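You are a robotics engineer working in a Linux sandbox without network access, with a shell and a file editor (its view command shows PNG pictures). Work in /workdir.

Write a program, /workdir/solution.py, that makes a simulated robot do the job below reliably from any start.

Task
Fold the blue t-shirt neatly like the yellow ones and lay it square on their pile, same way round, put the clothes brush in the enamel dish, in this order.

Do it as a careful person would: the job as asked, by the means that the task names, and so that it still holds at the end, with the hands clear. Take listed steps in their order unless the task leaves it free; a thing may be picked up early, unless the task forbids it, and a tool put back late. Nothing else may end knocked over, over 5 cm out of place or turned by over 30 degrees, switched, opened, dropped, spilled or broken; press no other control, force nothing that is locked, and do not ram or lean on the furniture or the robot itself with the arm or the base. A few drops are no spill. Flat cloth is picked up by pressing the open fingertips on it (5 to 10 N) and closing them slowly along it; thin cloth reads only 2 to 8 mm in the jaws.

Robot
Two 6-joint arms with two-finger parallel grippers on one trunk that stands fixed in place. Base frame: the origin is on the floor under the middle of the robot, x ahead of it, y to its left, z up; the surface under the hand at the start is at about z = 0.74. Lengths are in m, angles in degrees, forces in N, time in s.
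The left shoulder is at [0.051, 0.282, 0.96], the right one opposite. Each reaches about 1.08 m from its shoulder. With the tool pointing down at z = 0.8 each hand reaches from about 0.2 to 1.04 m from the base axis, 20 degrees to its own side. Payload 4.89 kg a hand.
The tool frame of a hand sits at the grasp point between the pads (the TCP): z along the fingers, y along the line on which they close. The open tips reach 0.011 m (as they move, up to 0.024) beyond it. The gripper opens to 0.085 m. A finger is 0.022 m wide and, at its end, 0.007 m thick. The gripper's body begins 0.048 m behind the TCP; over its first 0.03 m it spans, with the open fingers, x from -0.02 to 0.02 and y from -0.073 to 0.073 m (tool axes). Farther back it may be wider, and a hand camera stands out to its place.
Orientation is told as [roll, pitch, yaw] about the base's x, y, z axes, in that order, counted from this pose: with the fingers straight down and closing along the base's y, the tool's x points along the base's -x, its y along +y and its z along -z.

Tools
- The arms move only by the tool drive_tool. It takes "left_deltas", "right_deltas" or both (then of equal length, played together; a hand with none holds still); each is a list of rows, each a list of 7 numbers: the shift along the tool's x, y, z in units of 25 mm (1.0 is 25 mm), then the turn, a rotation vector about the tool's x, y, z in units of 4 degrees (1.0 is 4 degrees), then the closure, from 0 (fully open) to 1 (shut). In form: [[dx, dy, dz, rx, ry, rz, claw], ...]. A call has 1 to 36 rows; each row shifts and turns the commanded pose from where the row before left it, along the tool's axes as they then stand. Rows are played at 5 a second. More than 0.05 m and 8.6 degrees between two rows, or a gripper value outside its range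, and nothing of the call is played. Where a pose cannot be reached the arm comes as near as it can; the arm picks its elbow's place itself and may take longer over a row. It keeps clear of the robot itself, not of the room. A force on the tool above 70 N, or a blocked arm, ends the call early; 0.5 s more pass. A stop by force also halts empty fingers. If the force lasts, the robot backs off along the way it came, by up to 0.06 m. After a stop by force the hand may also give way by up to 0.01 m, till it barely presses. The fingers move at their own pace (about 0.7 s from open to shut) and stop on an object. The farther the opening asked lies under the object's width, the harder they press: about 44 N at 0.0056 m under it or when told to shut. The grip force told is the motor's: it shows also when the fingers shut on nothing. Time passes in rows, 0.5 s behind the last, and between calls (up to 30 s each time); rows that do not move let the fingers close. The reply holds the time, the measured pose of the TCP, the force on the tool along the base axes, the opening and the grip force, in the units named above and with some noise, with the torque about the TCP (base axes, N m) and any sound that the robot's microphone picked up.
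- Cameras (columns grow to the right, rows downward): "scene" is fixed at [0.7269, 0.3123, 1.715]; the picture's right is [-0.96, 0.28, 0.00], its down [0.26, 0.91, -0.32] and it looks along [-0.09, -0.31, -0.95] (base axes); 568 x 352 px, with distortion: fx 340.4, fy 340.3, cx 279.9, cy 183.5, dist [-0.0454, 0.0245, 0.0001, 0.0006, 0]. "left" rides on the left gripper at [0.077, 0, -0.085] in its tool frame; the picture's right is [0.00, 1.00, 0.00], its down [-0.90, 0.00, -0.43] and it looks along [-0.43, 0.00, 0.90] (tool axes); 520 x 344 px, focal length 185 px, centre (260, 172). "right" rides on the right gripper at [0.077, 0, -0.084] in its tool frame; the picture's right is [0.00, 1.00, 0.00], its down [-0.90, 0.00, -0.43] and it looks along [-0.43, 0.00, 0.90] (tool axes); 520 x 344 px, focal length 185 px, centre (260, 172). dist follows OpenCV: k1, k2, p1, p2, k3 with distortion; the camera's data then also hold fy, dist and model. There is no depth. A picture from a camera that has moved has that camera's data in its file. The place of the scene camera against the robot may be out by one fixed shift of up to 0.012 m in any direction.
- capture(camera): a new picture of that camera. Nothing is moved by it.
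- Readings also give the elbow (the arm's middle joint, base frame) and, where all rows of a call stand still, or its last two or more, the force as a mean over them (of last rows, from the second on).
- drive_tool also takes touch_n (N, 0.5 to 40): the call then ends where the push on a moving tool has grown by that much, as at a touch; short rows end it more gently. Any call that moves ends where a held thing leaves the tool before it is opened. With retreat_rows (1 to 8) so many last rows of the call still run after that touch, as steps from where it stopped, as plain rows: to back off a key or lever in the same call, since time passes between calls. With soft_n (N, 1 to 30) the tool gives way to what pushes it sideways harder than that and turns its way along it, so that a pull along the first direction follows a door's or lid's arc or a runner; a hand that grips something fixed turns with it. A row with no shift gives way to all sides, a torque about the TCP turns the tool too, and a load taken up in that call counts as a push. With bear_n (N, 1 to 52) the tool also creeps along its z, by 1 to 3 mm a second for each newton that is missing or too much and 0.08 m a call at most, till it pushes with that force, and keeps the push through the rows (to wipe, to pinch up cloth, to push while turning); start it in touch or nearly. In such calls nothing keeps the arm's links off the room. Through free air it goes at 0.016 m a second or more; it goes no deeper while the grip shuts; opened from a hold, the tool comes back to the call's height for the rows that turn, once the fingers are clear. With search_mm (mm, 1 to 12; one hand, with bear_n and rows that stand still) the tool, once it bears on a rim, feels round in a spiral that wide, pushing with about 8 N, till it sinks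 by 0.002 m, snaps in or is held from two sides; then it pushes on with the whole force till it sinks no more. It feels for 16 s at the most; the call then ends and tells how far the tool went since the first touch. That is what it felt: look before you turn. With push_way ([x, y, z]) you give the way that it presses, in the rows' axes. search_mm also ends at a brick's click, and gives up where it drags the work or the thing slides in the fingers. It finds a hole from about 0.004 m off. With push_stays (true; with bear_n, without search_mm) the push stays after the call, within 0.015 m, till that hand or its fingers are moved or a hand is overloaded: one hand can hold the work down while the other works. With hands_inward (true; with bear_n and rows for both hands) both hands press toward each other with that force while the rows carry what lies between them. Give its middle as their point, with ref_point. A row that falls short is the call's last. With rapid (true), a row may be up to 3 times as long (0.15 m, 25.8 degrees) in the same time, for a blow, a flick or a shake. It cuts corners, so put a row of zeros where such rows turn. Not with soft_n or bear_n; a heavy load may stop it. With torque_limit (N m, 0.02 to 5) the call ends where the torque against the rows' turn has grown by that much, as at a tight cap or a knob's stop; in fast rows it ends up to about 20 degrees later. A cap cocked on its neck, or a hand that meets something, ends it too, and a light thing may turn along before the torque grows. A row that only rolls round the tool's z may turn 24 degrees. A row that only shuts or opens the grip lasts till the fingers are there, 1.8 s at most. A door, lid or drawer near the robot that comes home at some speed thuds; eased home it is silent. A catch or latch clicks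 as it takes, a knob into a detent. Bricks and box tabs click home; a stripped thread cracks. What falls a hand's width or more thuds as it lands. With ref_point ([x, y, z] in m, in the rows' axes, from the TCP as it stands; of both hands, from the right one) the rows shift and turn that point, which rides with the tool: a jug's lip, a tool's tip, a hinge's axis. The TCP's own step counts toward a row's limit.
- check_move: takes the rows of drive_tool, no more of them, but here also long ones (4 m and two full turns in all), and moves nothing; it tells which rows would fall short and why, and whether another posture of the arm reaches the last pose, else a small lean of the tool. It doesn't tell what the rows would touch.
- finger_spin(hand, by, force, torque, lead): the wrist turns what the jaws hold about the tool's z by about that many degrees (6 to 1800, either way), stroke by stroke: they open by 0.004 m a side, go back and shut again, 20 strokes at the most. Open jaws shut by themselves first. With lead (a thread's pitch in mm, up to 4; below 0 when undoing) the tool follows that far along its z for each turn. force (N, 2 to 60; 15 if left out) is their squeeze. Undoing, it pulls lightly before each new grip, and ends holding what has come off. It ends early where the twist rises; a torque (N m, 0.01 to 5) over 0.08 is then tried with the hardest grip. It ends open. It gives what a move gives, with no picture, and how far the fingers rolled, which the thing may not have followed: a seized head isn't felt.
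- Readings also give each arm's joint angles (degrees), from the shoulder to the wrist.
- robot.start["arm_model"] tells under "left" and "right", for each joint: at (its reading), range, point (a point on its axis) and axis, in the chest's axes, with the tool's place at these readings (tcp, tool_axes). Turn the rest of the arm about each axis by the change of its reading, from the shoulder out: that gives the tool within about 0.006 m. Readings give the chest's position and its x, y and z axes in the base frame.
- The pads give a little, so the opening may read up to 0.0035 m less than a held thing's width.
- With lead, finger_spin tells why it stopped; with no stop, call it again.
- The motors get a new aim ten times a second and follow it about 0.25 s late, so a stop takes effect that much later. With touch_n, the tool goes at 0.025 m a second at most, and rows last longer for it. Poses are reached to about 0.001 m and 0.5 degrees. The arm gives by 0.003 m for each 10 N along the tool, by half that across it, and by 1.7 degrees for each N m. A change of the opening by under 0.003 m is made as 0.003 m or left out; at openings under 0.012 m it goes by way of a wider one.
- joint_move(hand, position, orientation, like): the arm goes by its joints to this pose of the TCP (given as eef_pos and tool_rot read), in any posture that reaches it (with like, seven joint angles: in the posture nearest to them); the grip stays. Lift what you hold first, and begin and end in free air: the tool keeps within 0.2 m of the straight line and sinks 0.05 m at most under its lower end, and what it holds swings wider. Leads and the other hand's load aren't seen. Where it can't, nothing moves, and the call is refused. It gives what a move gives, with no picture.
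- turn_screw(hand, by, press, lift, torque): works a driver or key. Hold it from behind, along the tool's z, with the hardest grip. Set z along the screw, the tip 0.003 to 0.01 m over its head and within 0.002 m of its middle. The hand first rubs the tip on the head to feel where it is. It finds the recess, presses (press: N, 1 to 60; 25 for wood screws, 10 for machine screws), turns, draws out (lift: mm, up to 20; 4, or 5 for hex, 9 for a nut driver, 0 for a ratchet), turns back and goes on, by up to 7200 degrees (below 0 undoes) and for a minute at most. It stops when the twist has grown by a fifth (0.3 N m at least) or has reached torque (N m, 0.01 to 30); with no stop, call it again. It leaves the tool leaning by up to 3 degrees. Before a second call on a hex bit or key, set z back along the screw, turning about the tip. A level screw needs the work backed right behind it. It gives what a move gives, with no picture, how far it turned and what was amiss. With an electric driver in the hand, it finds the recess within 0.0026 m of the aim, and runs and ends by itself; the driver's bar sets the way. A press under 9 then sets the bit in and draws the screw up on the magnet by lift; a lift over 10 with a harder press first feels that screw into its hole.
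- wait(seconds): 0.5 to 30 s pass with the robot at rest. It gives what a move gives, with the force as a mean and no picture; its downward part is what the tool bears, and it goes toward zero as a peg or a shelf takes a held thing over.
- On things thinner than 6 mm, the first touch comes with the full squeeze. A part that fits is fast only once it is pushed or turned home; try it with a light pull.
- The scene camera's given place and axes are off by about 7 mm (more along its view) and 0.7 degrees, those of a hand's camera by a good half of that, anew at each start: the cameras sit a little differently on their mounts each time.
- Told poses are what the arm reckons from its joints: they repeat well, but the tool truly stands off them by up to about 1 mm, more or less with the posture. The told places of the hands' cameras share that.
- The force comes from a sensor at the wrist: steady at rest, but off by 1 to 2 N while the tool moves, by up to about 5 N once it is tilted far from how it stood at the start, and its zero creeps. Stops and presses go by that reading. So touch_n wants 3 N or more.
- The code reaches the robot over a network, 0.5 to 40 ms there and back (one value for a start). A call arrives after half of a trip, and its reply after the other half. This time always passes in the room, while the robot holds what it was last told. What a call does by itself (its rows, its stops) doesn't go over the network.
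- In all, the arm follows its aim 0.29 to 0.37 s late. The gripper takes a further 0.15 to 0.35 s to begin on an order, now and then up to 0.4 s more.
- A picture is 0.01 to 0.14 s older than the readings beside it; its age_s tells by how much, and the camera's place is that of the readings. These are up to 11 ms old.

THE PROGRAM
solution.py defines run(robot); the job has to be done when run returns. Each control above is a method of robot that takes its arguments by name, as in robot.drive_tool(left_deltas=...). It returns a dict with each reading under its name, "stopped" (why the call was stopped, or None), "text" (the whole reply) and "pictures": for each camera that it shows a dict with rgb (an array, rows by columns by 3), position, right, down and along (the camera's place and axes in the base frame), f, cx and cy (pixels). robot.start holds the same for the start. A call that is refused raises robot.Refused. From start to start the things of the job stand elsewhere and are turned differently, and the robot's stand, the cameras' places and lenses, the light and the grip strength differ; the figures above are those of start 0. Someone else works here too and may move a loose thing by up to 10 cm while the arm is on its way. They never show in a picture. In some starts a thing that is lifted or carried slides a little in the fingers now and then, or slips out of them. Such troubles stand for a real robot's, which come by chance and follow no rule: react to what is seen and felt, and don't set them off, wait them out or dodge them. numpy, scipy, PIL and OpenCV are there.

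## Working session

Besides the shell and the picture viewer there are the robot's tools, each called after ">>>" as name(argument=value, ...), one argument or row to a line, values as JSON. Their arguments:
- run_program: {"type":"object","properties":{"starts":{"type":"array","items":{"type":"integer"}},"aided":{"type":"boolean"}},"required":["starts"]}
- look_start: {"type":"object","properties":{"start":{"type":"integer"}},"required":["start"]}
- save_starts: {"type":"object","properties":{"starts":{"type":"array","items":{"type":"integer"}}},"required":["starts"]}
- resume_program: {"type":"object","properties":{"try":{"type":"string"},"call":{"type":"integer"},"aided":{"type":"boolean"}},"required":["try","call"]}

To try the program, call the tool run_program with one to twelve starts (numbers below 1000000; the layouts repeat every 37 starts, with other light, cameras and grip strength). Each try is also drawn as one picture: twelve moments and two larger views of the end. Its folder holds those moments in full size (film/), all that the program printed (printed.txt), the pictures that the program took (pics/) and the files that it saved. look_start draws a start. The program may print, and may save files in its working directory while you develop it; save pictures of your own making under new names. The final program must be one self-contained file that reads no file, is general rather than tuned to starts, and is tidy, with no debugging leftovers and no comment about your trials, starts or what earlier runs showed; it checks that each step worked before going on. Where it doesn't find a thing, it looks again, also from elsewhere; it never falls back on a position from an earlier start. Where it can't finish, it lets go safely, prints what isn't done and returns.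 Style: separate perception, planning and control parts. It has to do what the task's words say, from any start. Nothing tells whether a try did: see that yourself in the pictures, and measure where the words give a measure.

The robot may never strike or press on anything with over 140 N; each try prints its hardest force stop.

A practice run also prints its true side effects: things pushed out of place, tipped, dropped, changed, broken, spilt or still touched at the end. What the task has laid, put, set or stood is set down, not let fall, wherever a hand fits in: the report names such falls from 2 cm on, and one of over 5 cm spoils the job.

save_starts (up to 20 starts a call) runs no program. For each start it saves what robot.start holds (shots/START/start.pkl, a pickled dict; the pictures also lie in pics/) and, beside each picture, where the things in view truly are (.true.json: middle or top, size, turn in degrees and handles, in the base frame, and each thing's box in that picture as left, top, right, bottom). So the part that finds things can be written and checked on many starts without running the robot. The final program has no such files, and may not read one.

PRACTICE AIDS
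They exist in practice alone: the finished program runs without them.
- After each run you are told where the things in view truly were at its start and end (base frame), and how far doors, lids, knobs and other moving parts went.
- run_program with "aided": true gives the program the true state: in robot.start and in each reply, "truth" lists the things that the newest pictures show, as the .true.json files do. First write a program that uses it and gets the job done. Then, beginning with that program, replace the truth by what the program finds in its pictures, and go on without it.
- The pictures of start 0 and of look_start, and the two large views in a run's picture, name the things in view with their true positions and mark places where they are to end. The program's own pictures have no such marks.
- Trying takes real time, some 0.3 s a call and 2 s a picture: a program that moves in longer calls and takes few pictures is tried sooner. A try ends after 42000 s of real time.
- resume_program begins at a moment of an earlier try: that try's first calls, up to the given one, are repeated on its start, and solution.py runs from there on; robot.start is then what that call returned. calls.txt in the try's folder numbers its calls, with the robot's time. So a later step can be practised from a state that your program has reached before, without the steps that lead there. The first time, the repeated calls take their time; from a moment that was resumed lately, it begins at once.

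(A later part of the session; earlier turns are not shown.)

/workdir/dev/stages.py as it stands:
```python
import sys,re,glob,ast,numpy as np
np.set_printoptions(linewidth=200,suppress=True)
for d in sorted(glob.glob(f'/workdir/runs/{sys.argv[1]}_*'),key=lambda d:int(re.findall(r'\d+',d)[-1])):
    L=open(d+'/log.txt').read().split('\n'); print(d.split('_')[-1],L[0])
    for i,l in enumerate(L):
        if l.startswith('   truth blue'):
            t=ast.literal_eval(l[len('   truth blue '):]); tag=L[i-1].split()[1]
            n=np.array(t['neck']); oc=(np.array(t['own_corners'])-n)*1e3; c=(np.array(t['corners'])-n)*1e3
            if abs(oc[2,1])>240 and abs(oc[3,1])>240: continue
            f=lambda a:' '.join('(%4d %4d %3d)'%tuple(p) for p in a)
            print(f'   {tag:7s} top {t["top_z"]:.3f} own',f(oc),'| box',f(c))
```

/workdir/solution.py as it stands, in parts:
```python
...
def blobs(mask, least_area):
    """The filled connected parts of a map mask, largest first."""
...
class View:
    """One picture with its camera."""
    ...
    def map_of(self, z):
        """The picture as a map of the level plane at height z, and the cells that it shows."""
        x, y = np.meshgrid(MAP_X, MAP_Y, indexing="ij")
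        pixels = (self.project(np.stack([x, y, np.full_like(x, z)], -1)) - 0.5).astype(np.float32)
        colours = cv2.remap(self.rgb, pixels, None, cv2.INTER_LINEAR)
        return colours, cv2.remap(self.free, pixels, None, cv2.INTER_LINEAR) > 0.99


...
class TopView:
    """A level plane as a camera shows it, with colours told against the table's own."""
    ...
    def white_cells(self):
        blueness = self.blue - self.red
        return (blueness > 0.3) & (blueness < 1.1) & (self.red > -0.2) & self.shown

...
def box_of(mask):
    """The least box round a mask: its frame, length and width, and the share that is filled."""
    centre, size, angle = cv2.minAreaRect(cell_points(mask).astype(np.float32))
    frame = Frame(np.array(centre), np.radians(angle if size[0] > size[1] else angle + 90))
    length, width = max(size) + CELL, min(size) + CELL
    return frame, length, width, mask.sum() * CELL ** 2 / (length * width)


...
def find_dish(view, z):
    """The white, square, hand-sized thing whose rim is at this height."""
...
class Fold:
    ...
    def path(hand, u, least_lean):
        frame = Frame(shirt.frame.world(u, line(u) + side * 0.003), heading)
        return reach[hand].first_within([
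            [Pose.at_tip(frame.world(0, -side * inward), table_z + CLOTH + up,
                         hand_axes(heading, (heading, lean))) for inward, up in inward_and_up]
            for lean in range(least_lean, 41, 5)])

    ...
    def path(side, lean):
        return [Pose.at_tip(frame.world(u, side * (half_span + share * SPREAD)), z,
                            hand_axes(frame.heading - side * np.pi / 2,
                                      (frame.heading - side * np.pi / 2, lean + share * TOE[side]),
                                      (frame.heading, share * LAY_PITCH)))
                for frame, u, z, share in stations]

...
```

```bash
cd /workdir && for r in 010 012 013; do python3 dev/stages.py $r | grep -v -e '^   look' -e has_mo -e follow | cut -c1-150 | paste - - | sed -e "s/'//g" -e 's/  */ /g' | cut -c1-230; done; ls runs/013_start20/pics | tail -24
```

```text
start3 {HALF_LEAN: 20, LEAST_HALF_SPAN: 0.025, GRIP_INSET: 0.065}	 packet top 0.820 own ( -16 53 14) ( -22 -36 4) ( -66 30 11) ( -59 -46 23) | box ( -9 96 16) (-210 71 23) (-201 -75 22) ( -11 
start4 {}	 packet top 0.822 own ( -28 37 1) ( -35 -60 5) ( -66 -1 11) ( -65 -44 10) | box ( -7 76 8) (-209 71 17) (-218 -89 15) ( -8 
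start6 {SIDE_SHOT: True}	 packet top 0.820 own ( -12 83 3) ( -42 -38 0) ( -69 14 11) ( -98 -38 12) | box (-199 91 23) (-216 -68 26) ( -6 -87 6) ( -15 
start13 {}	 packet top 0.820 own ( -13 61 5) ( -38 -42 5) ( -47 27 14) ( -72 -37 23) | box (-198 101 27) (-210 -67 18) ( -7 -86 20) ( 2 
start16 {TUCK: old, SIDE_SHOT: True}	 packet top 0.819 own ( -40 63 9) ( -37 -66 18) ( -76 18 3) ( -47 -41 19) | box ( -37 100 14) (-220 38 23) (-192 -125 11) ( 4 
start17 {LAY_PITCH: 15}	 packet top 0.823 own ( -52 30 3) ( -63 -65 3) ( -80 4 4) ( -75 -51 10) | box ( -14 67 5) (-222 27 25) (-193 -124 31) ( 12 
start18 {LIFT_STEP: 0.045}	 packet top 0.823 own ( -28 69 9) ( -54 -46 13) ( -61 15 4) ( -62 -36 20) | box ( -18 97 13) (-215 72 29) (-209 -93 27) ( -6 
start20 {DRAG: {1: 0.03, -1: 0.03}}	 packet top 0.821 own ( -16 49 20) ( -19 -29 6) ( -72 -3 15) ( -73 -48 16) | box (-200 81 26) (-203 -77 24) ( -4 -87 13) ( -5 
start21 {PINCH_OPENING: 0.035}	 packet top 0.831 own ( -62 59 16) ( -49 -49 11) ( -66 -10 6) ( -17 8 2) | box ( -39 121 -5) (-212 64 25) (-216 -87 20) ( -8 
start24 {HALF_LEAN: 20, TUCK: old}	 packet top 0.823 own ( -18 47 4) ( -40 -65 7) ( -67 -12 12) ( -55 -50 17) | box ( -12 89 1) (-204 68 20) (-211 -94 14) ( -6 -
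start25 {}	 packet top 0.818 own ( -40 37 4) ( -32 -47 5) ( -74 17 10) ( -56 -48 22) | box ( -4 84 15) (-211 67 15) (-202 -98 23) ( -5 -
start27 {DRAG: {1: 0.03, -1: 0.03}, LAY_PITCH: 15, SIDE_SHOT: True}	 packet top 0.822 own ( -31 59 6) ( -40 -88 5) ( -75 17 10) ( -71 -53 14) | box ( -12 88 14) (-213 68 29) (-216 -93 22) ( -10 
start0 {TUCK: {1: mid, -1: new}, DRAG: {1: 0.03, -1: 0.03}, HALF_OPENING: 0.06}	 packet top 0.821 own ( -35 83 5) ( -46 -42 23) ( -72 -19 17) ( -60 -6 8) | box ( -14 104 12) (-215 87 18) (-204 -102 18) ( -3 
start1 {TUCK: {1: old, -1: mid}, DRAG: {1: 0.025, -1: 0.03}, HALF_OPENING: 0.06}	 packet top 0.819 own ( -25 51 12) ( -38 -65 15) ( -77 -3 3) ( -65 -72 16) | box ( -25 81 14) (-212 38 13) (-197 -129 14) ( 0 -
start5 {TUCK: {1: taut, -1: new}, DRAG: {1: 0.015, -1: 0.03}, HALF_OPENING: 0.06}	 packet top 0.824 own ( -25 48 7) ( -37 -57 12) ( -70 25 14) ( -61 -51 26) | box ( -8 86 8) (-209 75 21) (-206 -88 23) ( -15 -
start7 {TUCK: {1: mid, -1: new}, DRAG: {1: 0.03, -1: 0.03}, TOE: 10}	 packet top 0.822 own ( -38 86 -2) ( -29 -23 -1) ( -78 12 -1) ( -68 -52 14) | box ( -15 89 -8) (-222 65 7) (-203 -96 0) ( -1 
start12 {TUCK: {1: old, -1: mid}, DRAG: {1: 0.025, -1: 0.03}, TOE: 10}	 packet top 0.822 own ( -16 36 5) ( -49 -26 3) ( -64 -9 10) ( -63 -59 29) | box ( -10 86 5) (-209 65 19) (-198 -111 18) ( -2 
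start22 {TUCK: {1: taut, -1: new}, DRAG: {1: 0.015, -1: 0.03}, TOE: 10, SPREAD: 0.004}	 packet top 0.824 own ( -42 23 11) ( -29 -20 3) ( -66 7 15) ( -67 -33 24) | box ( -2 84 8) (-209 81 18) (-198 -84 16) ( 4 
start23 {TUCK: {1: mid, -1: new}, DRAG: {1: 0.03, -1: 0.03}, LAY_DRAG: 0.03}	 packet top 0.822 own ( -28 69 1) ( -65 -42 4) ( -74 -7 6) ( -62 -40 15) | box (-203 79 30) (-212 -97 14) ( -13 -114 0) ( -5 
start26 {TUCK: {1: old, -1: mid}, DRAG: {1: 0.025, -1: 0.03}, LAY_DRAG: 0.03}	 packet top 0.822 own ( -18 52 2) ( -35 -56 7) ( -70 13 12) ( -62 -71 28) | box ( -11 86 6) (-213 55 22) (-202 -104 22) ( -4 -
start29 {TUCK: {1: taut, -1: new}, DRAG: {1: 0.015, -1: 0.03}, LAY_DRAG: 0.03}	 packet top 0.825 own ( -18 72 6) ( -38 -27 4) ( -69 28 9) ( -41 -24 12) | box ( -22 103 5) (-209 67 28) (-203 -96 21) ( -7 
start32 {TUCK: {1: mid, -1: new}, DRAG: {1: 0.03, -1: 0.03}, SPREAD: 0.005}	 packet top 0.818 own ( -24 35 13) ( -58 -96 18) ( -70 -14 5) ( -71 -61 15) | box ( -12 84 9) (-219 70 27) (-214 -99 17) ( -8 
start35 {TUCK: {1: old, -1: mid}, DRAG: {1: 0.025, -1: 0.03}, GRIP_INSET: 0.047}	 packet top 0.816 own ( -47 62 2) ( -43 -34 10) ( -56 27 8) ( -58 -59 23) | box ( -15 84 10) (-220 56 24) (-206 -110 15) ( -5 -
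start36 {TUCK: {1: taut, -1: new}, DRAG: {1: 0.015, -1: 0.03}, LAY_PITCH: 0}	 packet top 0.827 own ( -21 72 2) ( -59 -38 6) ( -79 26 4) ( -79 -23 21) | box ( -1 81 2) (-207 70 17) (-206 -86 22) ( -9 
start2 {TAPER: {1: 0.009, -1: 0.005}, HEM_EXTRA: -0.002}	 packet top 0.822 own ( -37 43 4) ( -50 -21 5) ( -62 34 21) ( -84 -46 23) | box (-196 94 17) (-218 -73 21) ( -14 -94 8) ( 9 
start3 {TOE: {1: 20, -1: 20}, TAPER: {1: 0.003, -1: 0.001}, HEM_EXTRA: -0.004}	 packet top 0.820 own ( -11 33 6) ( -46 -42 14) ( -71 -9 9) ( -70 -60 24) | box ( -6 84 9) (-206 74 18) (-208 -99 22) ( -4 -
start8 {TAPER: {1: 0.009, -1: 0.005}, HEM_EXTRA: -0.002}	 packet top 0.826 own ( -41 31 -17) ( -44 -11 -8) ( -61 34 -2) ( -83 -53 -4) | box ( -9 78 -17) (-207 82 3) (-216 -84 -9) ( -11 
start9 {TOE: {1: 15, -1: 15}, TAPER: {1: 0.005, -1: 0.003}, HEM_EXTRA: -0.003}	 packet top 0.823 own ( -42 23 6) ( -49 -30 6) ( -49 -19 3) ( -56 -53 29) | box ( -12 86 3) (-220 63 12) (-199 -111 10) ( 3 
start10 {TOE: {1: 16, -1: 8}, TAPER: {1: 0.009, -1: 0.005}, HEM_EXTRA: -0.002}	 packet top 0.818 own ( -33 34 6) ( -36 -11 7) ( -67 17 10) ( -82 -28 22) | box (-199 118 20) (-215 -55 23) ( -13 -87 6) ( 2 
start13 {TOE: {1: 20, -1: 20}, TAPER: {1: 0.003, -1: 0.001}, HEM_EXTRA: -0.004}	 packet top 0.824 own ( -14 27 3) ( -45 -3 7) ( -68 -6 22) ( -58 -39 30) | box (-195 95 21) (-200 -80 18) ( -12 -89 5) ( 10 
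start14 {TAPER: {1: 0.009, -1: 0.005}, HEM_EXTRA: -0.002, LAY_DRAG: 0.02}	 packet top 0.822 own ( -37 48 6) ( -50 0 12) ( -65 17 16) ( -62 -44 23) | box ( -7 87 14) (-206 81 16) (-198 -91 24) ( 1 
start18 {TOE: {1: 15, -1: 15}, TAPER: {1: 0.005, -1: 0.003}, HEM_EXTRA: -0.003, LAY_DRAG: 0.02}	 packet top 0.821 own ( -59 51 2) ( -56 -26 6) ( -85 24 13) ( -73 -52 24) | box ( -5 73 12) (-212 71 14) (-206 -105 22) ( -2 
start19 {TOE: {1: 15, -1: 15}, TAPER: {1: 0.005, -1: 0.003}, HEM_EXTRA: -0.003}	 packet top 0.821 own ( -28 31 -2) ( -36 -30 -1) ( -70 -8 7) ( -56 -44 15) | box ( -16 95 4) (-216 56 12) (-197 -116 16) ( 8 
start20 {TOE: {1: 20, -1: 20}, TAPER: {1: 0.003, -1: 0.001}, HEM_EXTRA: -0.004, SPREAD: 0.008}	 packet top 0.827 own ( -24 25 3) ( -33 -18 9) ( -45 21 12) ( -66 -42 27) | box (-195 101 16) (-198 -74 14) ( -16 -101 20) ( 8 
start28 {TOE: {1: 16, -1: 8}, TAPER: {1: 0.009, -1: 0.005}, HEM_EXTRA: -0.002, LAY_DRAG: 0.02}	 packet top 0.823 own ( -46 15 7) ( -41 -30 13) ( -80 -11 16) ( -63 -45 27) | box ( -7 95 -2) (-206 82 16) (-204 -88 18) ( -6 
start34 {TOE: {1: 20, -1: 20}, TAPER: {1: 0.003, -1: 0.001}, HEM_EXTRA: -0.004}	 packet top 0.824 own ( -36 18 3) ( -21 -28 6) ( -46 -7 3) ( -49 -21 24) | box ( -5 87 0) (-198 83 22) (-208 -84 14) ( -15 -
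110_scene.json
110_scene.png
111_right.json
111_right.png
112_left.json
112_left.png
113_right.json
113_right.png
115_right.json
115_right.png
117_right.json
117_right.png
120_right.json
120_right.png
122_right.json
122_right.png
124_right.json
124_right.png
127_right.json
127_right.png
129_right.json
129_right.png
131_right.json
131_right.png
```

```bash
cd /workdir && ls runs/013_start20/pics | grep png | tail -16 | tr '\n' ' '; cat dev/mont.py; cat > dev/t_dish20.py <<'E'
import sys,json,cv2,numpy as np,glob
sys.path.insert(0,'.')
import solution as S
def load(f):
    p=json.load(open(f[:-4]+'.json')); p['rgb']=cv2.imread(f)[...,::-1]; return p
ims=[]
for f in sorted(glob.glob('runs/013_start20/pics/*_right.png'))[-11:]:
    v=S.View(load(f),True); top=S.TopView(v,0.761)
    m=top.white_cells(); b=S.blobs(m,0.004)
    print(f[-14:],v.position.round(2),[(np.round(S.box_of(k)[1:],3).tolist(),round(k.sum()*4e-6,4)) for k in b], S.find_dish(v,0.761) is not None)
    col,_=v.map_of(0.761)
    sl=(slice(215,335),slice(118,238))
    ims.append(np.vstack([col[sl][::-1,::-1,::-1].astype(np.uint8),np.dstack([m[sl][::-1,::-1]*255]*3).astype(np.uint8)]))
cv2.imwrite('view/m.png',cv2.resize(np.hstack(ims[:6]),None,fx=2,fy=2,interpolation=cv2.INTER_NEAREST))
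E
python3 dev/t_dish20.py
```

```text
095_right.png 101_right.png 106_right.png 109_right.png 110_scene.png 111_right.png 112_left.png 113_right.png 115_right.png 117_right.png 120_right.png 122_right.png 124_right.png 127_right.png 129_right.png 131_right.png import sys,cv2,numpy as np,glob
# mont.py run cols scale [flip] names...
run,cols,sc=sys.argv[1],int(sys.argv[2]),float(sys.argv[3])
ims=[]
for n in sys.argv[4:]:
    for f in sorted(glob.glob(f'/workdir/runs/{run}*/pics/{n}*.png')):
        im=cv2.imread(f)
        if 'scene' not in f: im=im[::-1,::-1]
        im=cv2.resize(im,(int(540*sc),int(346*sc)),interpolation=cv2.INTER_CUBIC if sc>1 else cv2.INTER_AREA); cv2.putText(im,f.split('/')[-1][:-4],(4,16),0,0.55,(0,255,255),2); ims.append(im)
while len(ims)%cols: ims.append(np.zeros_like(ims[0]))
cv2.imwrite('/workdir/view/m.png',np.vstack([np.hstack(ims[k:k+cols]) for k in range(0,len(ims),cols)]))
/109_right.png [ 0.82 -0.29  1.08] [([0.364, 0.178, 0.47], np.float64(0.0305)), ([0.128, 0.126, 0.95], np.float64(0.0153)), ([0.09, 0.078, 0.813], np.float64(0.0057)), ([0.142, 0.056, 0.587], np.float64(0.0047))] True
/111_right.png [ 0.82 -0.29  1.08] [([0.36, 0.178, 0.482], np.float64(0.0309)), ([0.128, 0.126, 0.951], np.float64(0.0153)), ([0.09, 0.076, 0.837], np.float64(0.0057)), ([0.14, 0.054, 0.619], np.float64(0.0047))] True
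/113_right.png [ 0.82 -0.29  1.08] [([0.366, 0.178, 0.499], np.float64(0.0325)), ([0.128, 0.126, 0.949], np.float64(0.0153)), ([0.09, 0.076, 0.836], np.float64(0.0057)), ([0.14, 0.054, 0.617], np.float64(0.0047))] True
/115_right.png [ 0.59 -0.42  1.08] [([0.318, 0.088, 0.598], np.float64(0.0167)), ([0.252, 0.166, 0.158], np.float64(0.0066)), ([0.126, 0.06, 0.678], np.float64(0.0051))] False
/117_right.png [ 0.83 -0.42  1.08] [([0.128, 0.124, 0.968], np.float64(0.0154)), ([0.268, 0.078, 0.576], np.float64(0.012)), ([0.244, 0.166, 0.211], np.float64(0.0086))] True
/120_right.png [ 0.82 -0.3   1.08] [([0.366, 0.178, 0.47], np.float64(0.0306)), ([0.128, 0.126, 0.763], np.float64(0.0123)), ([0.09, 0.076, 0.818], np.float64(0.0056)), ([0.146, 0.056, 0.563], np.float64(0.0046))] False
/122_right.png [ 0.59 -0.2   1.08] [([0.344, 0.188, 0.584], np.float64(0.0377)), ([0.12, 0.068, 0.814], np.float64(0.0066))] False
/124_right.png [ 0.81 -0.21  1.08] [([0.258, 0.188, 0.684], np.float64(0.0332)), ([0.19, 0.092, 0.781], np.float64(0.0137)), ([0.136, 0.124, 0.689], np.float64(0.0116))] False
/127_right.png [ 0.58 -0.67  1.08] [([0.136, 0.13, 0.545], np.float64(0.0096)), ([0.154, 0.066, 0.703], np.float64(0.0071))] False
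/129_right.png [ 0.81 -0.66  1.08] [([0.136, 0.136, 0.905], np.float64(0.0167)), ([0.274, 0.092, 0.596], np.float64(0.015)), ([0.382, 0.082, 0.412], np.float64(0.0129))] True
/131_right.png [ 0.83 -0.29  1.08] [([0.298, 0.18, 0.538], np.float64(0.0288)), ([0.128, 0.126, 0.968], np.float64(0.0156)), ([0.09, 0.072, 0.848], np.float64(0.0055)), ([0.154, 0.064, 0.553], np.float64(0.0055))] True
```

View /workdir/view/m.png

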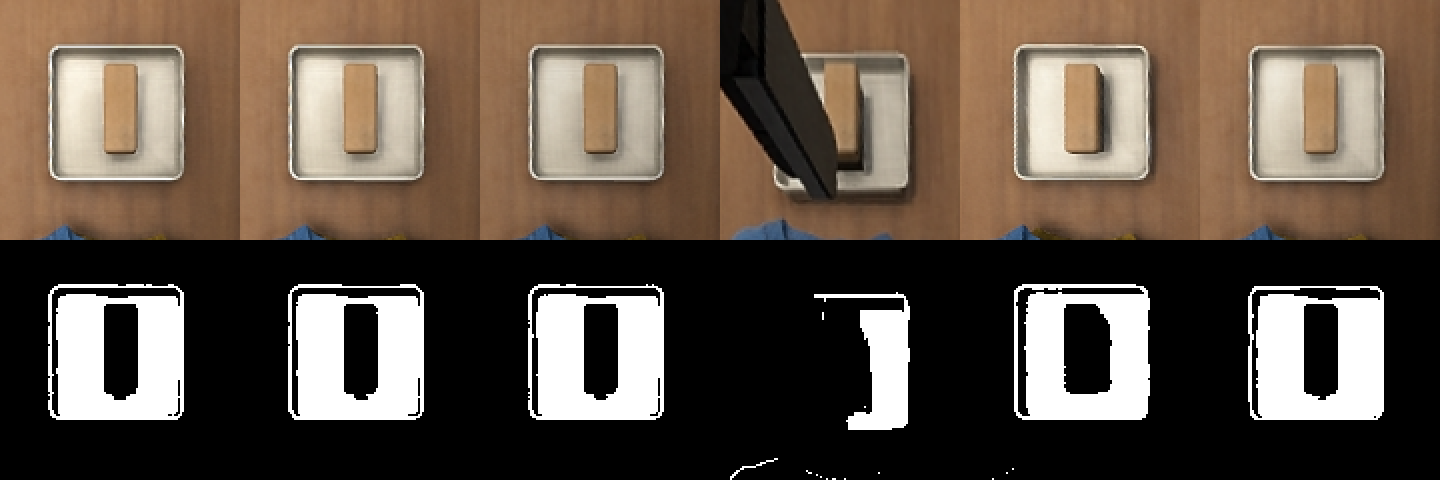

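```bash
cd /workdir && cat > dev/t_dish2.py <<'E'
import sys,json,cv2,numpy as np,glob,re,ast
sys.path.insert(0,'.')
import solution as S
from scipy import ndimage
def load(f):
    p=json.load(open(f[:-4]+'.json')); p['rgb']=cv2.imread(f)[...,::-1]; return p
def old(top):
    for mask in S.blobs(top.white_cells(), 0.009):
        frame, length, width, filled = S.box_of(mask)
        if width > 0.11 and length < 0.17 and filled > 0.85: return frame,length,width,filled
def new(top):
    white=ndimage.binary_closing(top.white_cells(),iterations=3)
    for mask in S.blobs(white, 0.009):
        frame, length, width, filled = S.box_of(mask)
        if width > 0.11 and length < 0.17 and filled > 0.85: return frame,length,width,filled
R={'old':[],'new':[]}
for d in sorted(glob.glob('runs/01[0-3]_*')):
    L=open(d+'/log.txt').read()
    m=[ast.literal_eval(x) for x in re.findall(r"truth dish (\{'centre.*)",L)]
    if not m: continue
    c=np.array(m[0]['centre'][:2])
    for f in sorted(glob.glob(d+'/pics/*.png')):
        v=S.View(load(f),'scene' not in f); top=S.TopView(v,0.761)
        near='right' in f and np.linalg.norm(v.position[:2]+[.08,0]-c)<.06 and v.position[2]>1.05
        for k,fn in(('old',old),('new',new)):
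            r=fn(top)
            e=None if r is None else np.linalg.norm(r[0].origin-c)
            R[k].append((near,e,r and r[1:],f))
            if (e is not None and e>.025) or (near and e is None): print(k,f,near,e,r and np.round(r[1:],3))
for k in R:
    a=[x for x in R[k] if x[0] and x[1] is not None]
    print(k,'near',sum(x[0] for x in R[k]),'found',len(a),'err',np.percentile([x[1] for x in a],[50,95,100]).round(4),'size',np.percentile([x[2] for x in a],[0,50,100],axis=0).round(3).tolist(),'all found',sum(x[1] is not None for x in R[k]),len(R[k]))
E
time python3 dev/t_dish2.py
```

```text
old runs/010_start21/pics/109_right.png True None None
old runs/010_start4/pics/000_scene.png False 0.027856789871749412 [0.142 0.138 0.977]
new runs/010_start4/pics/000_scene.png False 0.027856789871749412 [0.142 0.138 0.977]
old runs/010_start4/pics/001_scene.png False 0.027856789871749412 [0.142 0.138 0.978]
new runs/010_start4/pics/001_scene.png False 0.027856789871749412 [0.142 0.138 0.978]
old runs/010_start4/pics/071_scene.png False 0.027856789871749412 [0.142 0.138 0.973]
new runs/010_start4/pics/071_scene.png False 0.027856789871749412 [0.142 0.138 0.973]
old runs/012_start22/pics/000_scene.png False 0.030597730451157962 [0.143 0.142 0.961]
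new runs/012_start22/pics/000_scene.png False 0.030597730451157962 [0.143 0.142 0.961]
old runs/012_start22/pics/001_scene.png False 0.03064325968645526 [0.143 0.142 0.96 ]
new runs/012_start22/pics/001_scene.png False 0.03064325968645526 [0.143 0.142 0.96 ]
old runs/012_start22/pics/071_scene.png False 0.02952965800521233 [0.142 0.142 0.966]
new runs/012_start22/pics/071_scene.png False 0.02952965800521233 [0.142 0.142 0.966]
old runs/012_start32/pics/000_scene.png False 0.027856763040136436 [0.142 0.142 0.972]
new runs/012_start32/pics/000_scene.png False 0.027856763040136436 [0.142 0.142 0.975]
old runs/012_start32/pics/001_scene.png False 0.027856763040136436 [0.142 0.142 0.972]
new runs/012_start32/pics/001_scene.png False 0.027856763040136436 [0.142 0.142 0.974]
old runs/012_start32/pics/071_scene.png False 0.027856768389345397 [0.142 0.142 0.969]
new runs/012_start32/pics/071_scene.png False 0.027856768389345397 [0.142 0.142 0.973]
old runs/012_start5/pics/019_left.png False 0.41436445424686824 [0.148 0.112 0.867]
old runs/013_start20/pics/120_right.png True None None
old runs/013_start3/pics/116_right.png True None None
old runs/013_start3/pics/119_right.png True None None
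old near 72 found 68 err [0.0054 0.0101 0.0117] size [[0.126, 0.126, 0.877], [0.138, 0.132, 0.953], [0.148, 0.148, 0.988]] all found 586 1134
new near 72 found 72 err [0.0036 0.0071 0.0092] size [[0.136, 0.134, 0.961], [0.142, 0.14, 0.98], [0.148, 0.148, 0.995]] all found 598 1134
real	0m39.973s
user	0m37.224s
sys	0m6.317s
```

```bash
cd /workdir; ls runs | sed 's/_start.*//' | uniq -c; python3 - <<'E'
import json
print(json.dumps(json.load(open('/workdir/shots/0/pics/000_scene.true.json')) if False else None))
E
ls shots/0 shots/0/* | head -20
```

```text
      1 002
      1 004
      3 005
      8 006
      1 007
     10 008
     12 009
     12 010
      8 011
     12 012
     12 013
null
shots/0/start.pkl

shots/0:
pics
start.pkl

shots/0/pics:
000_left.json
000_left.png
000_left.true.json
000_right.json
000_right.png
000_right.true.json
000_scene.json
000_scene.png
000_scene.true.json
```

```bash
cd /workdir && cat shots/0/pics/000_scene.true.json | head -c 2500; echo; ls runs/013_start8; grep -l SIDE_SHOT runs/010*/log.txt; python3 - <<'E'
import cv2,glob,json,numpy as np
ims=[]
for s in (6,16,27):
    for f in sorted(glob.glob(f'/workdir/runs/010_start{s}/pics/*_left.png')):
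        p=json.load(open(f[:-4]+'.json'))
        if abs(p['along'][2])<0.9 and p['along'][1]<-0.3 and p['position'][2]<1.0 and p['position'][1]<0.3:
            print(f,p['position'],p['along'])
E
```

```text
{"time_s": 0.0, "things": [{"name": "blue t-shirt", "centre": [0.776, 0.09, 0.742], "corners": [[0.891, 0.342, 0.743], [0.545, 0.257, 0.742], [0.545, -0.076, 0.742], [0.891, -0.162, 0.743]], "top_z": 0.748, "own_corners": [[0.545, 0.257, 0.742], [0.545, -0.076, 0.742], [0.891, -0.162, 0.743], [0.891, 0.342, 0.743]], "lies_open": 1.0, "neck": [0.979, 0.09, 0.742], "box": [167, 153, 331, 326]}, {"name": "clothes brush", "centre": [0.68, 0.33, 0.755], "size": [0.034, 0.09, 0.03], "yaw": -124.0, "tilt": 0, "foot_top_z": [0.74, 0.77], "box": [282, 286, 317, 309]}, {"name": "enamel dish", "top": [0.9, -0.29, 0.744], "size": [0.126, 0.126], "yaw": -90.0}, {"name": "folded yellow t-shirt", "centre": [0.655, -0.301, 0.771], "size": [0.189, 0.229, 0.021], "yaw": -88.0, "tilt": 0, "foot_top_z": [0.761, 0.782], "box": [212, 68, 288, 128]}, {"name": "folded yellow t-shirt", "centre": [0.666, -0.308, 0.75], "size": [0.189, 0.229, 0.021], "yaw": -91.0, "tilt": 0, "foot_top_z": [0.738, 0.762], "box": [212, 85, 284, 130]}]}
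calls.txt
film
film.png
log.txt
pics
printed.txt
solution.py
runs/010_start16/log.txt
runs/010_start27/log.txt
runs/010_start6/log.txt
/workdir/runs/010_start6/pics/054_left.png [0.7537, 0.2039, 0.9108] [-0.0034, -0.6486, -0.7612]
/workdir/runs/010_start6/pics/073_left.png [0.655, 0.1445, 0.875] [0.0004, -0.8727, -0.4883]
/workdir/runs/010_start16/pics/054_left.png [0.7589, 0.2541, 0.9109] [-0.0138, -0.6457, -0.7635]
/workdir/runs/010_start16/pics/074_left.png [0.6597, 0.1497, 0.8752] [0.0019, -0.8698, -0.4933]
/workdir/runs/010_start27/pics/053_left.png [0.747, 0.2703, 0.9104] [0.0081, -0.6511, -0.7589]
/workdir/runs/010_start27/pics/073_left.png [0.6596, 0.1613, 0.8757] [0.0005, -0.8718, -0.4898]
```

```bash
cd /workdir && python3 - <<'E'
import cv2,numpy as np
ims=[]
for f in ('runs/010_start6/pics/073_left.png','runs/010_start16/pics/074_left.png','runs/010_start27/pics/073_left.png'):
    im=cv2.imread(f)[::-1,::-1]; ims.append(cv2.resize(im[110:290,110:410],None,fx=2,fy=2,interpolation=cv2.INTER_CUBIC))
cv2.imwrite('view/m.png',np.hstack(ims))
E
ls runs/013_start8/film
```

```text
00_0s.png
01_7s.png
02_19s.png
03_36s.png
04_52s.png
05_65s.png
06_79s.png
07_88s.png
08_100s.png
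09_118s.png
10_134s.png
11_145s.png
```

View /workdir/view/m.png

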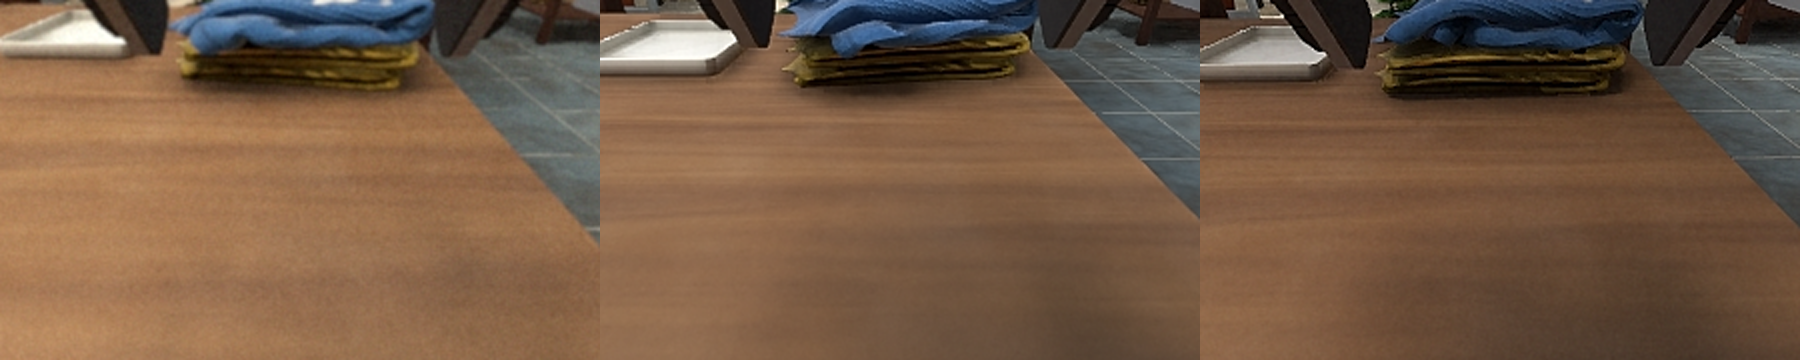

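View /workdir/runs/013_start8/film.png

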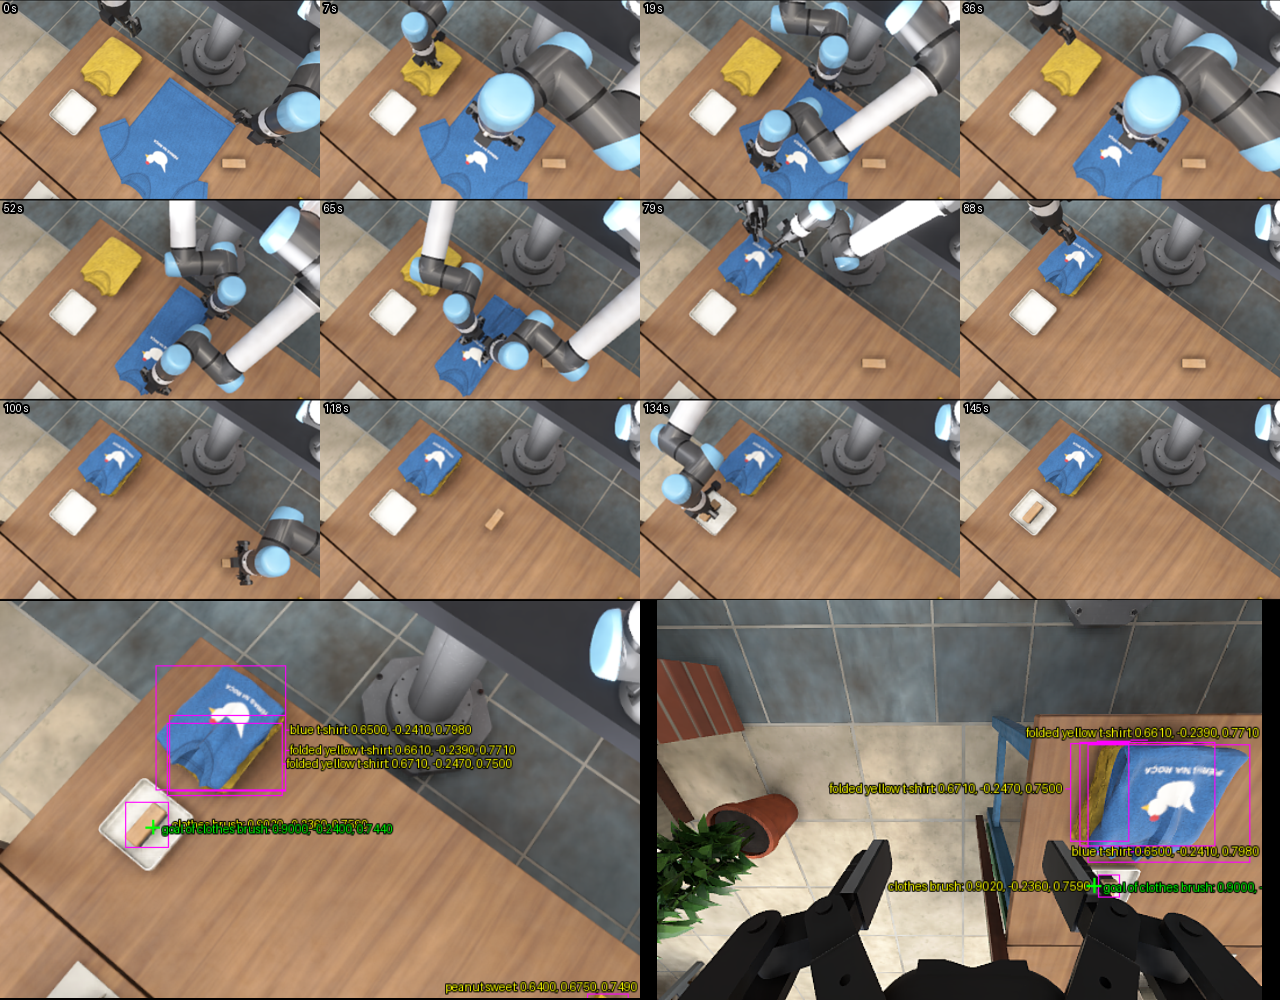

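```bash
cd /workdir && python3 - <<'E'
import cv2,numpy as np,glob,json
ims=[]
for s in (8,2,20,28):
    row=[]
    for cam in('left','right'):
        for f in sorted(glob.glob(f'runs/013_start{s}/pics/*_{cam}.png')):
            p=json.load(open(f[:-4]+'.json')); n=int(f.split('/')[-1][:3])
            if 55<n<68 and p['position'][2]>1.0 and abs(p['along'][1])>0.5:
                im=cv2.imread(f); im=(255*(im/255.)**.7).astype(np.uint8); cv2.putText(im,f'{s} {n} {cam}',(4,20),0,.7,(0,255,255),2); row.append(cv2.resize(im,(440,290))); print(f,p['position'],p['along'])
    row.append(cv2.resize(cv2.imread(sorted(glob.glob(f'runs/013_start{s}/film/*'))[6]),(440,290)))
    ims.append(np.hstack(row[:3]))
cv2.imwrite('view/m.png',np.vstack(ims))
E
grep -A9 'has_moved (call 45)' runs/013_start8/log.txt | cut -c1-260;  grep -A9 'has_moved (call 45)' runs/013_start2/log.txt | cut -c1-260
```

```text
runs/013_start8/pics/061_left.png [0.7505, -0.0859, 1.0703] [0.3292, -0.7679, -0.5495]
runs/013_start8/pics/062_right.png [0.7565, -0.3831, 1.0692] [0.3033, 0.7807, -0.5462]
runs/013_start2/pics/063_left.png [0.7635, 0.0173, 1.0689] [0.242, -0.7975, -0.5527]
runs/013_start2/pics/064_right.png [0.7366, -0.2824, 1.0686] [0.3828, 0.7428, -0.5492]
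runs/013_start20/pics/061_left.png [0.7649, -0.1179, 1.0478] [0.2255, -0.8774, -0.4234]
runs/013_start20/pics/062_right.png [0.7609, -0.4376, 1.0471] [0.2603, 0.8661, -0.4267]
runs/013_start28/pics/062_left.png [0.7619, -0.0672, 1.0565] [0.2705, -0.8378, -0.4741]
runs/013_start28/pics/063_right.png [0.7503, -0.369, 1.072] [0.3345, 0.7454, -0.5766]
== has_moved (call 45) False G(o=[0.5443 0.1198] hd=-2.4 w=0.1779 l=0.4372 ws=[180, 176, 170, 168, 172] whole=True)
#46 n=2 ['l', 'r'] t=62.0 rt=1742 l[0.7523, 0.1479, 0.772] F[0.5, -0.1, 0.2] w0.0451 g0.0 r[0.7502, 0.0758, 0.7728] F[0.3, 0.2, -0.2] w0.0451 g0.0
#47 n=11 ['l', 'r', ('bear_n', 9.0)] t=65.5 rt=1932 l[0.7744, 0.1454, 0.7691] F[-2.2, 1.8, 9.0] w0.0059 g18.2 r[0.7726, 0.0778, 0.7695] F[-1.9, 0.0, 10.5] w0.0059 g24.4
#48 n=1 ['l', 'r'] t=66.3 rt=1979 l[0.7793, 0.1475, 0.7849] F[1.1, -0.8, -0.4] w0.0059 g18.3 r[0.7773, 0.0732, 0.7853] F[0.0, 2.2, -0.2] w0.0059 g23.7
#49 n=25 ['l', 'r'] t=71.9 rt=2236 l[0.7749, -0.1907, 1.0326] F[1.4, -2.8, -1.0] w0.0051 g30.7 r[0.7767, -0.2772, 1.0315] F[-0.7, 5.8, -1.4] w0.0059 g23.2
== has_moved (call 51) False G(o=[ 0.5504 -0.2384] hd=1.3 w=0.1758 l=0.2186 ws=[164, 170, 176, 180, 180] whole=True)
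== follow (call 51) G(o=[ 0.5484 -0.2479] hd=2.6 w=0.1758 l=0.2186 ws=[164, 170, 176, 180, 180] whole=True)
   truth blue {'corners': [[0.825, -0.165, 0.834], [0.756, -0.169, 0.813], [0.774, -0.313, 1.01], [0.842, -0.311, 0.828]], 'top_z': 1.03, 'own_corners': [[0.769, -0.218, 0.811], [0.786, -0.245, 0.826], [0.782, -0.208, 0.862], [0.805, -0.283, 0.901]], 'neck': [
#52 n=17 ['l', 'r'] t=76.3 rt=2513 l[0.5527, -0.1957, 0.8231] F[1.4, -4.2, 0.0] w0.0051 g30.7 r[0.5532, -0.2831, 0.8219] F[0.7, 6.4, -0.6] w0.0059 g23.2
#53 n=2 ['l', 'r'] t=78.8 rt=2659 l[0.5525, -0.1965, 0.8239] F[1.4, 1.7, -1.2] w0.0251 g0.0 r[0.553, -0.2822, 0.8228] F[-0.1, 0.8, -1.0] w0.0248 g0.0
```

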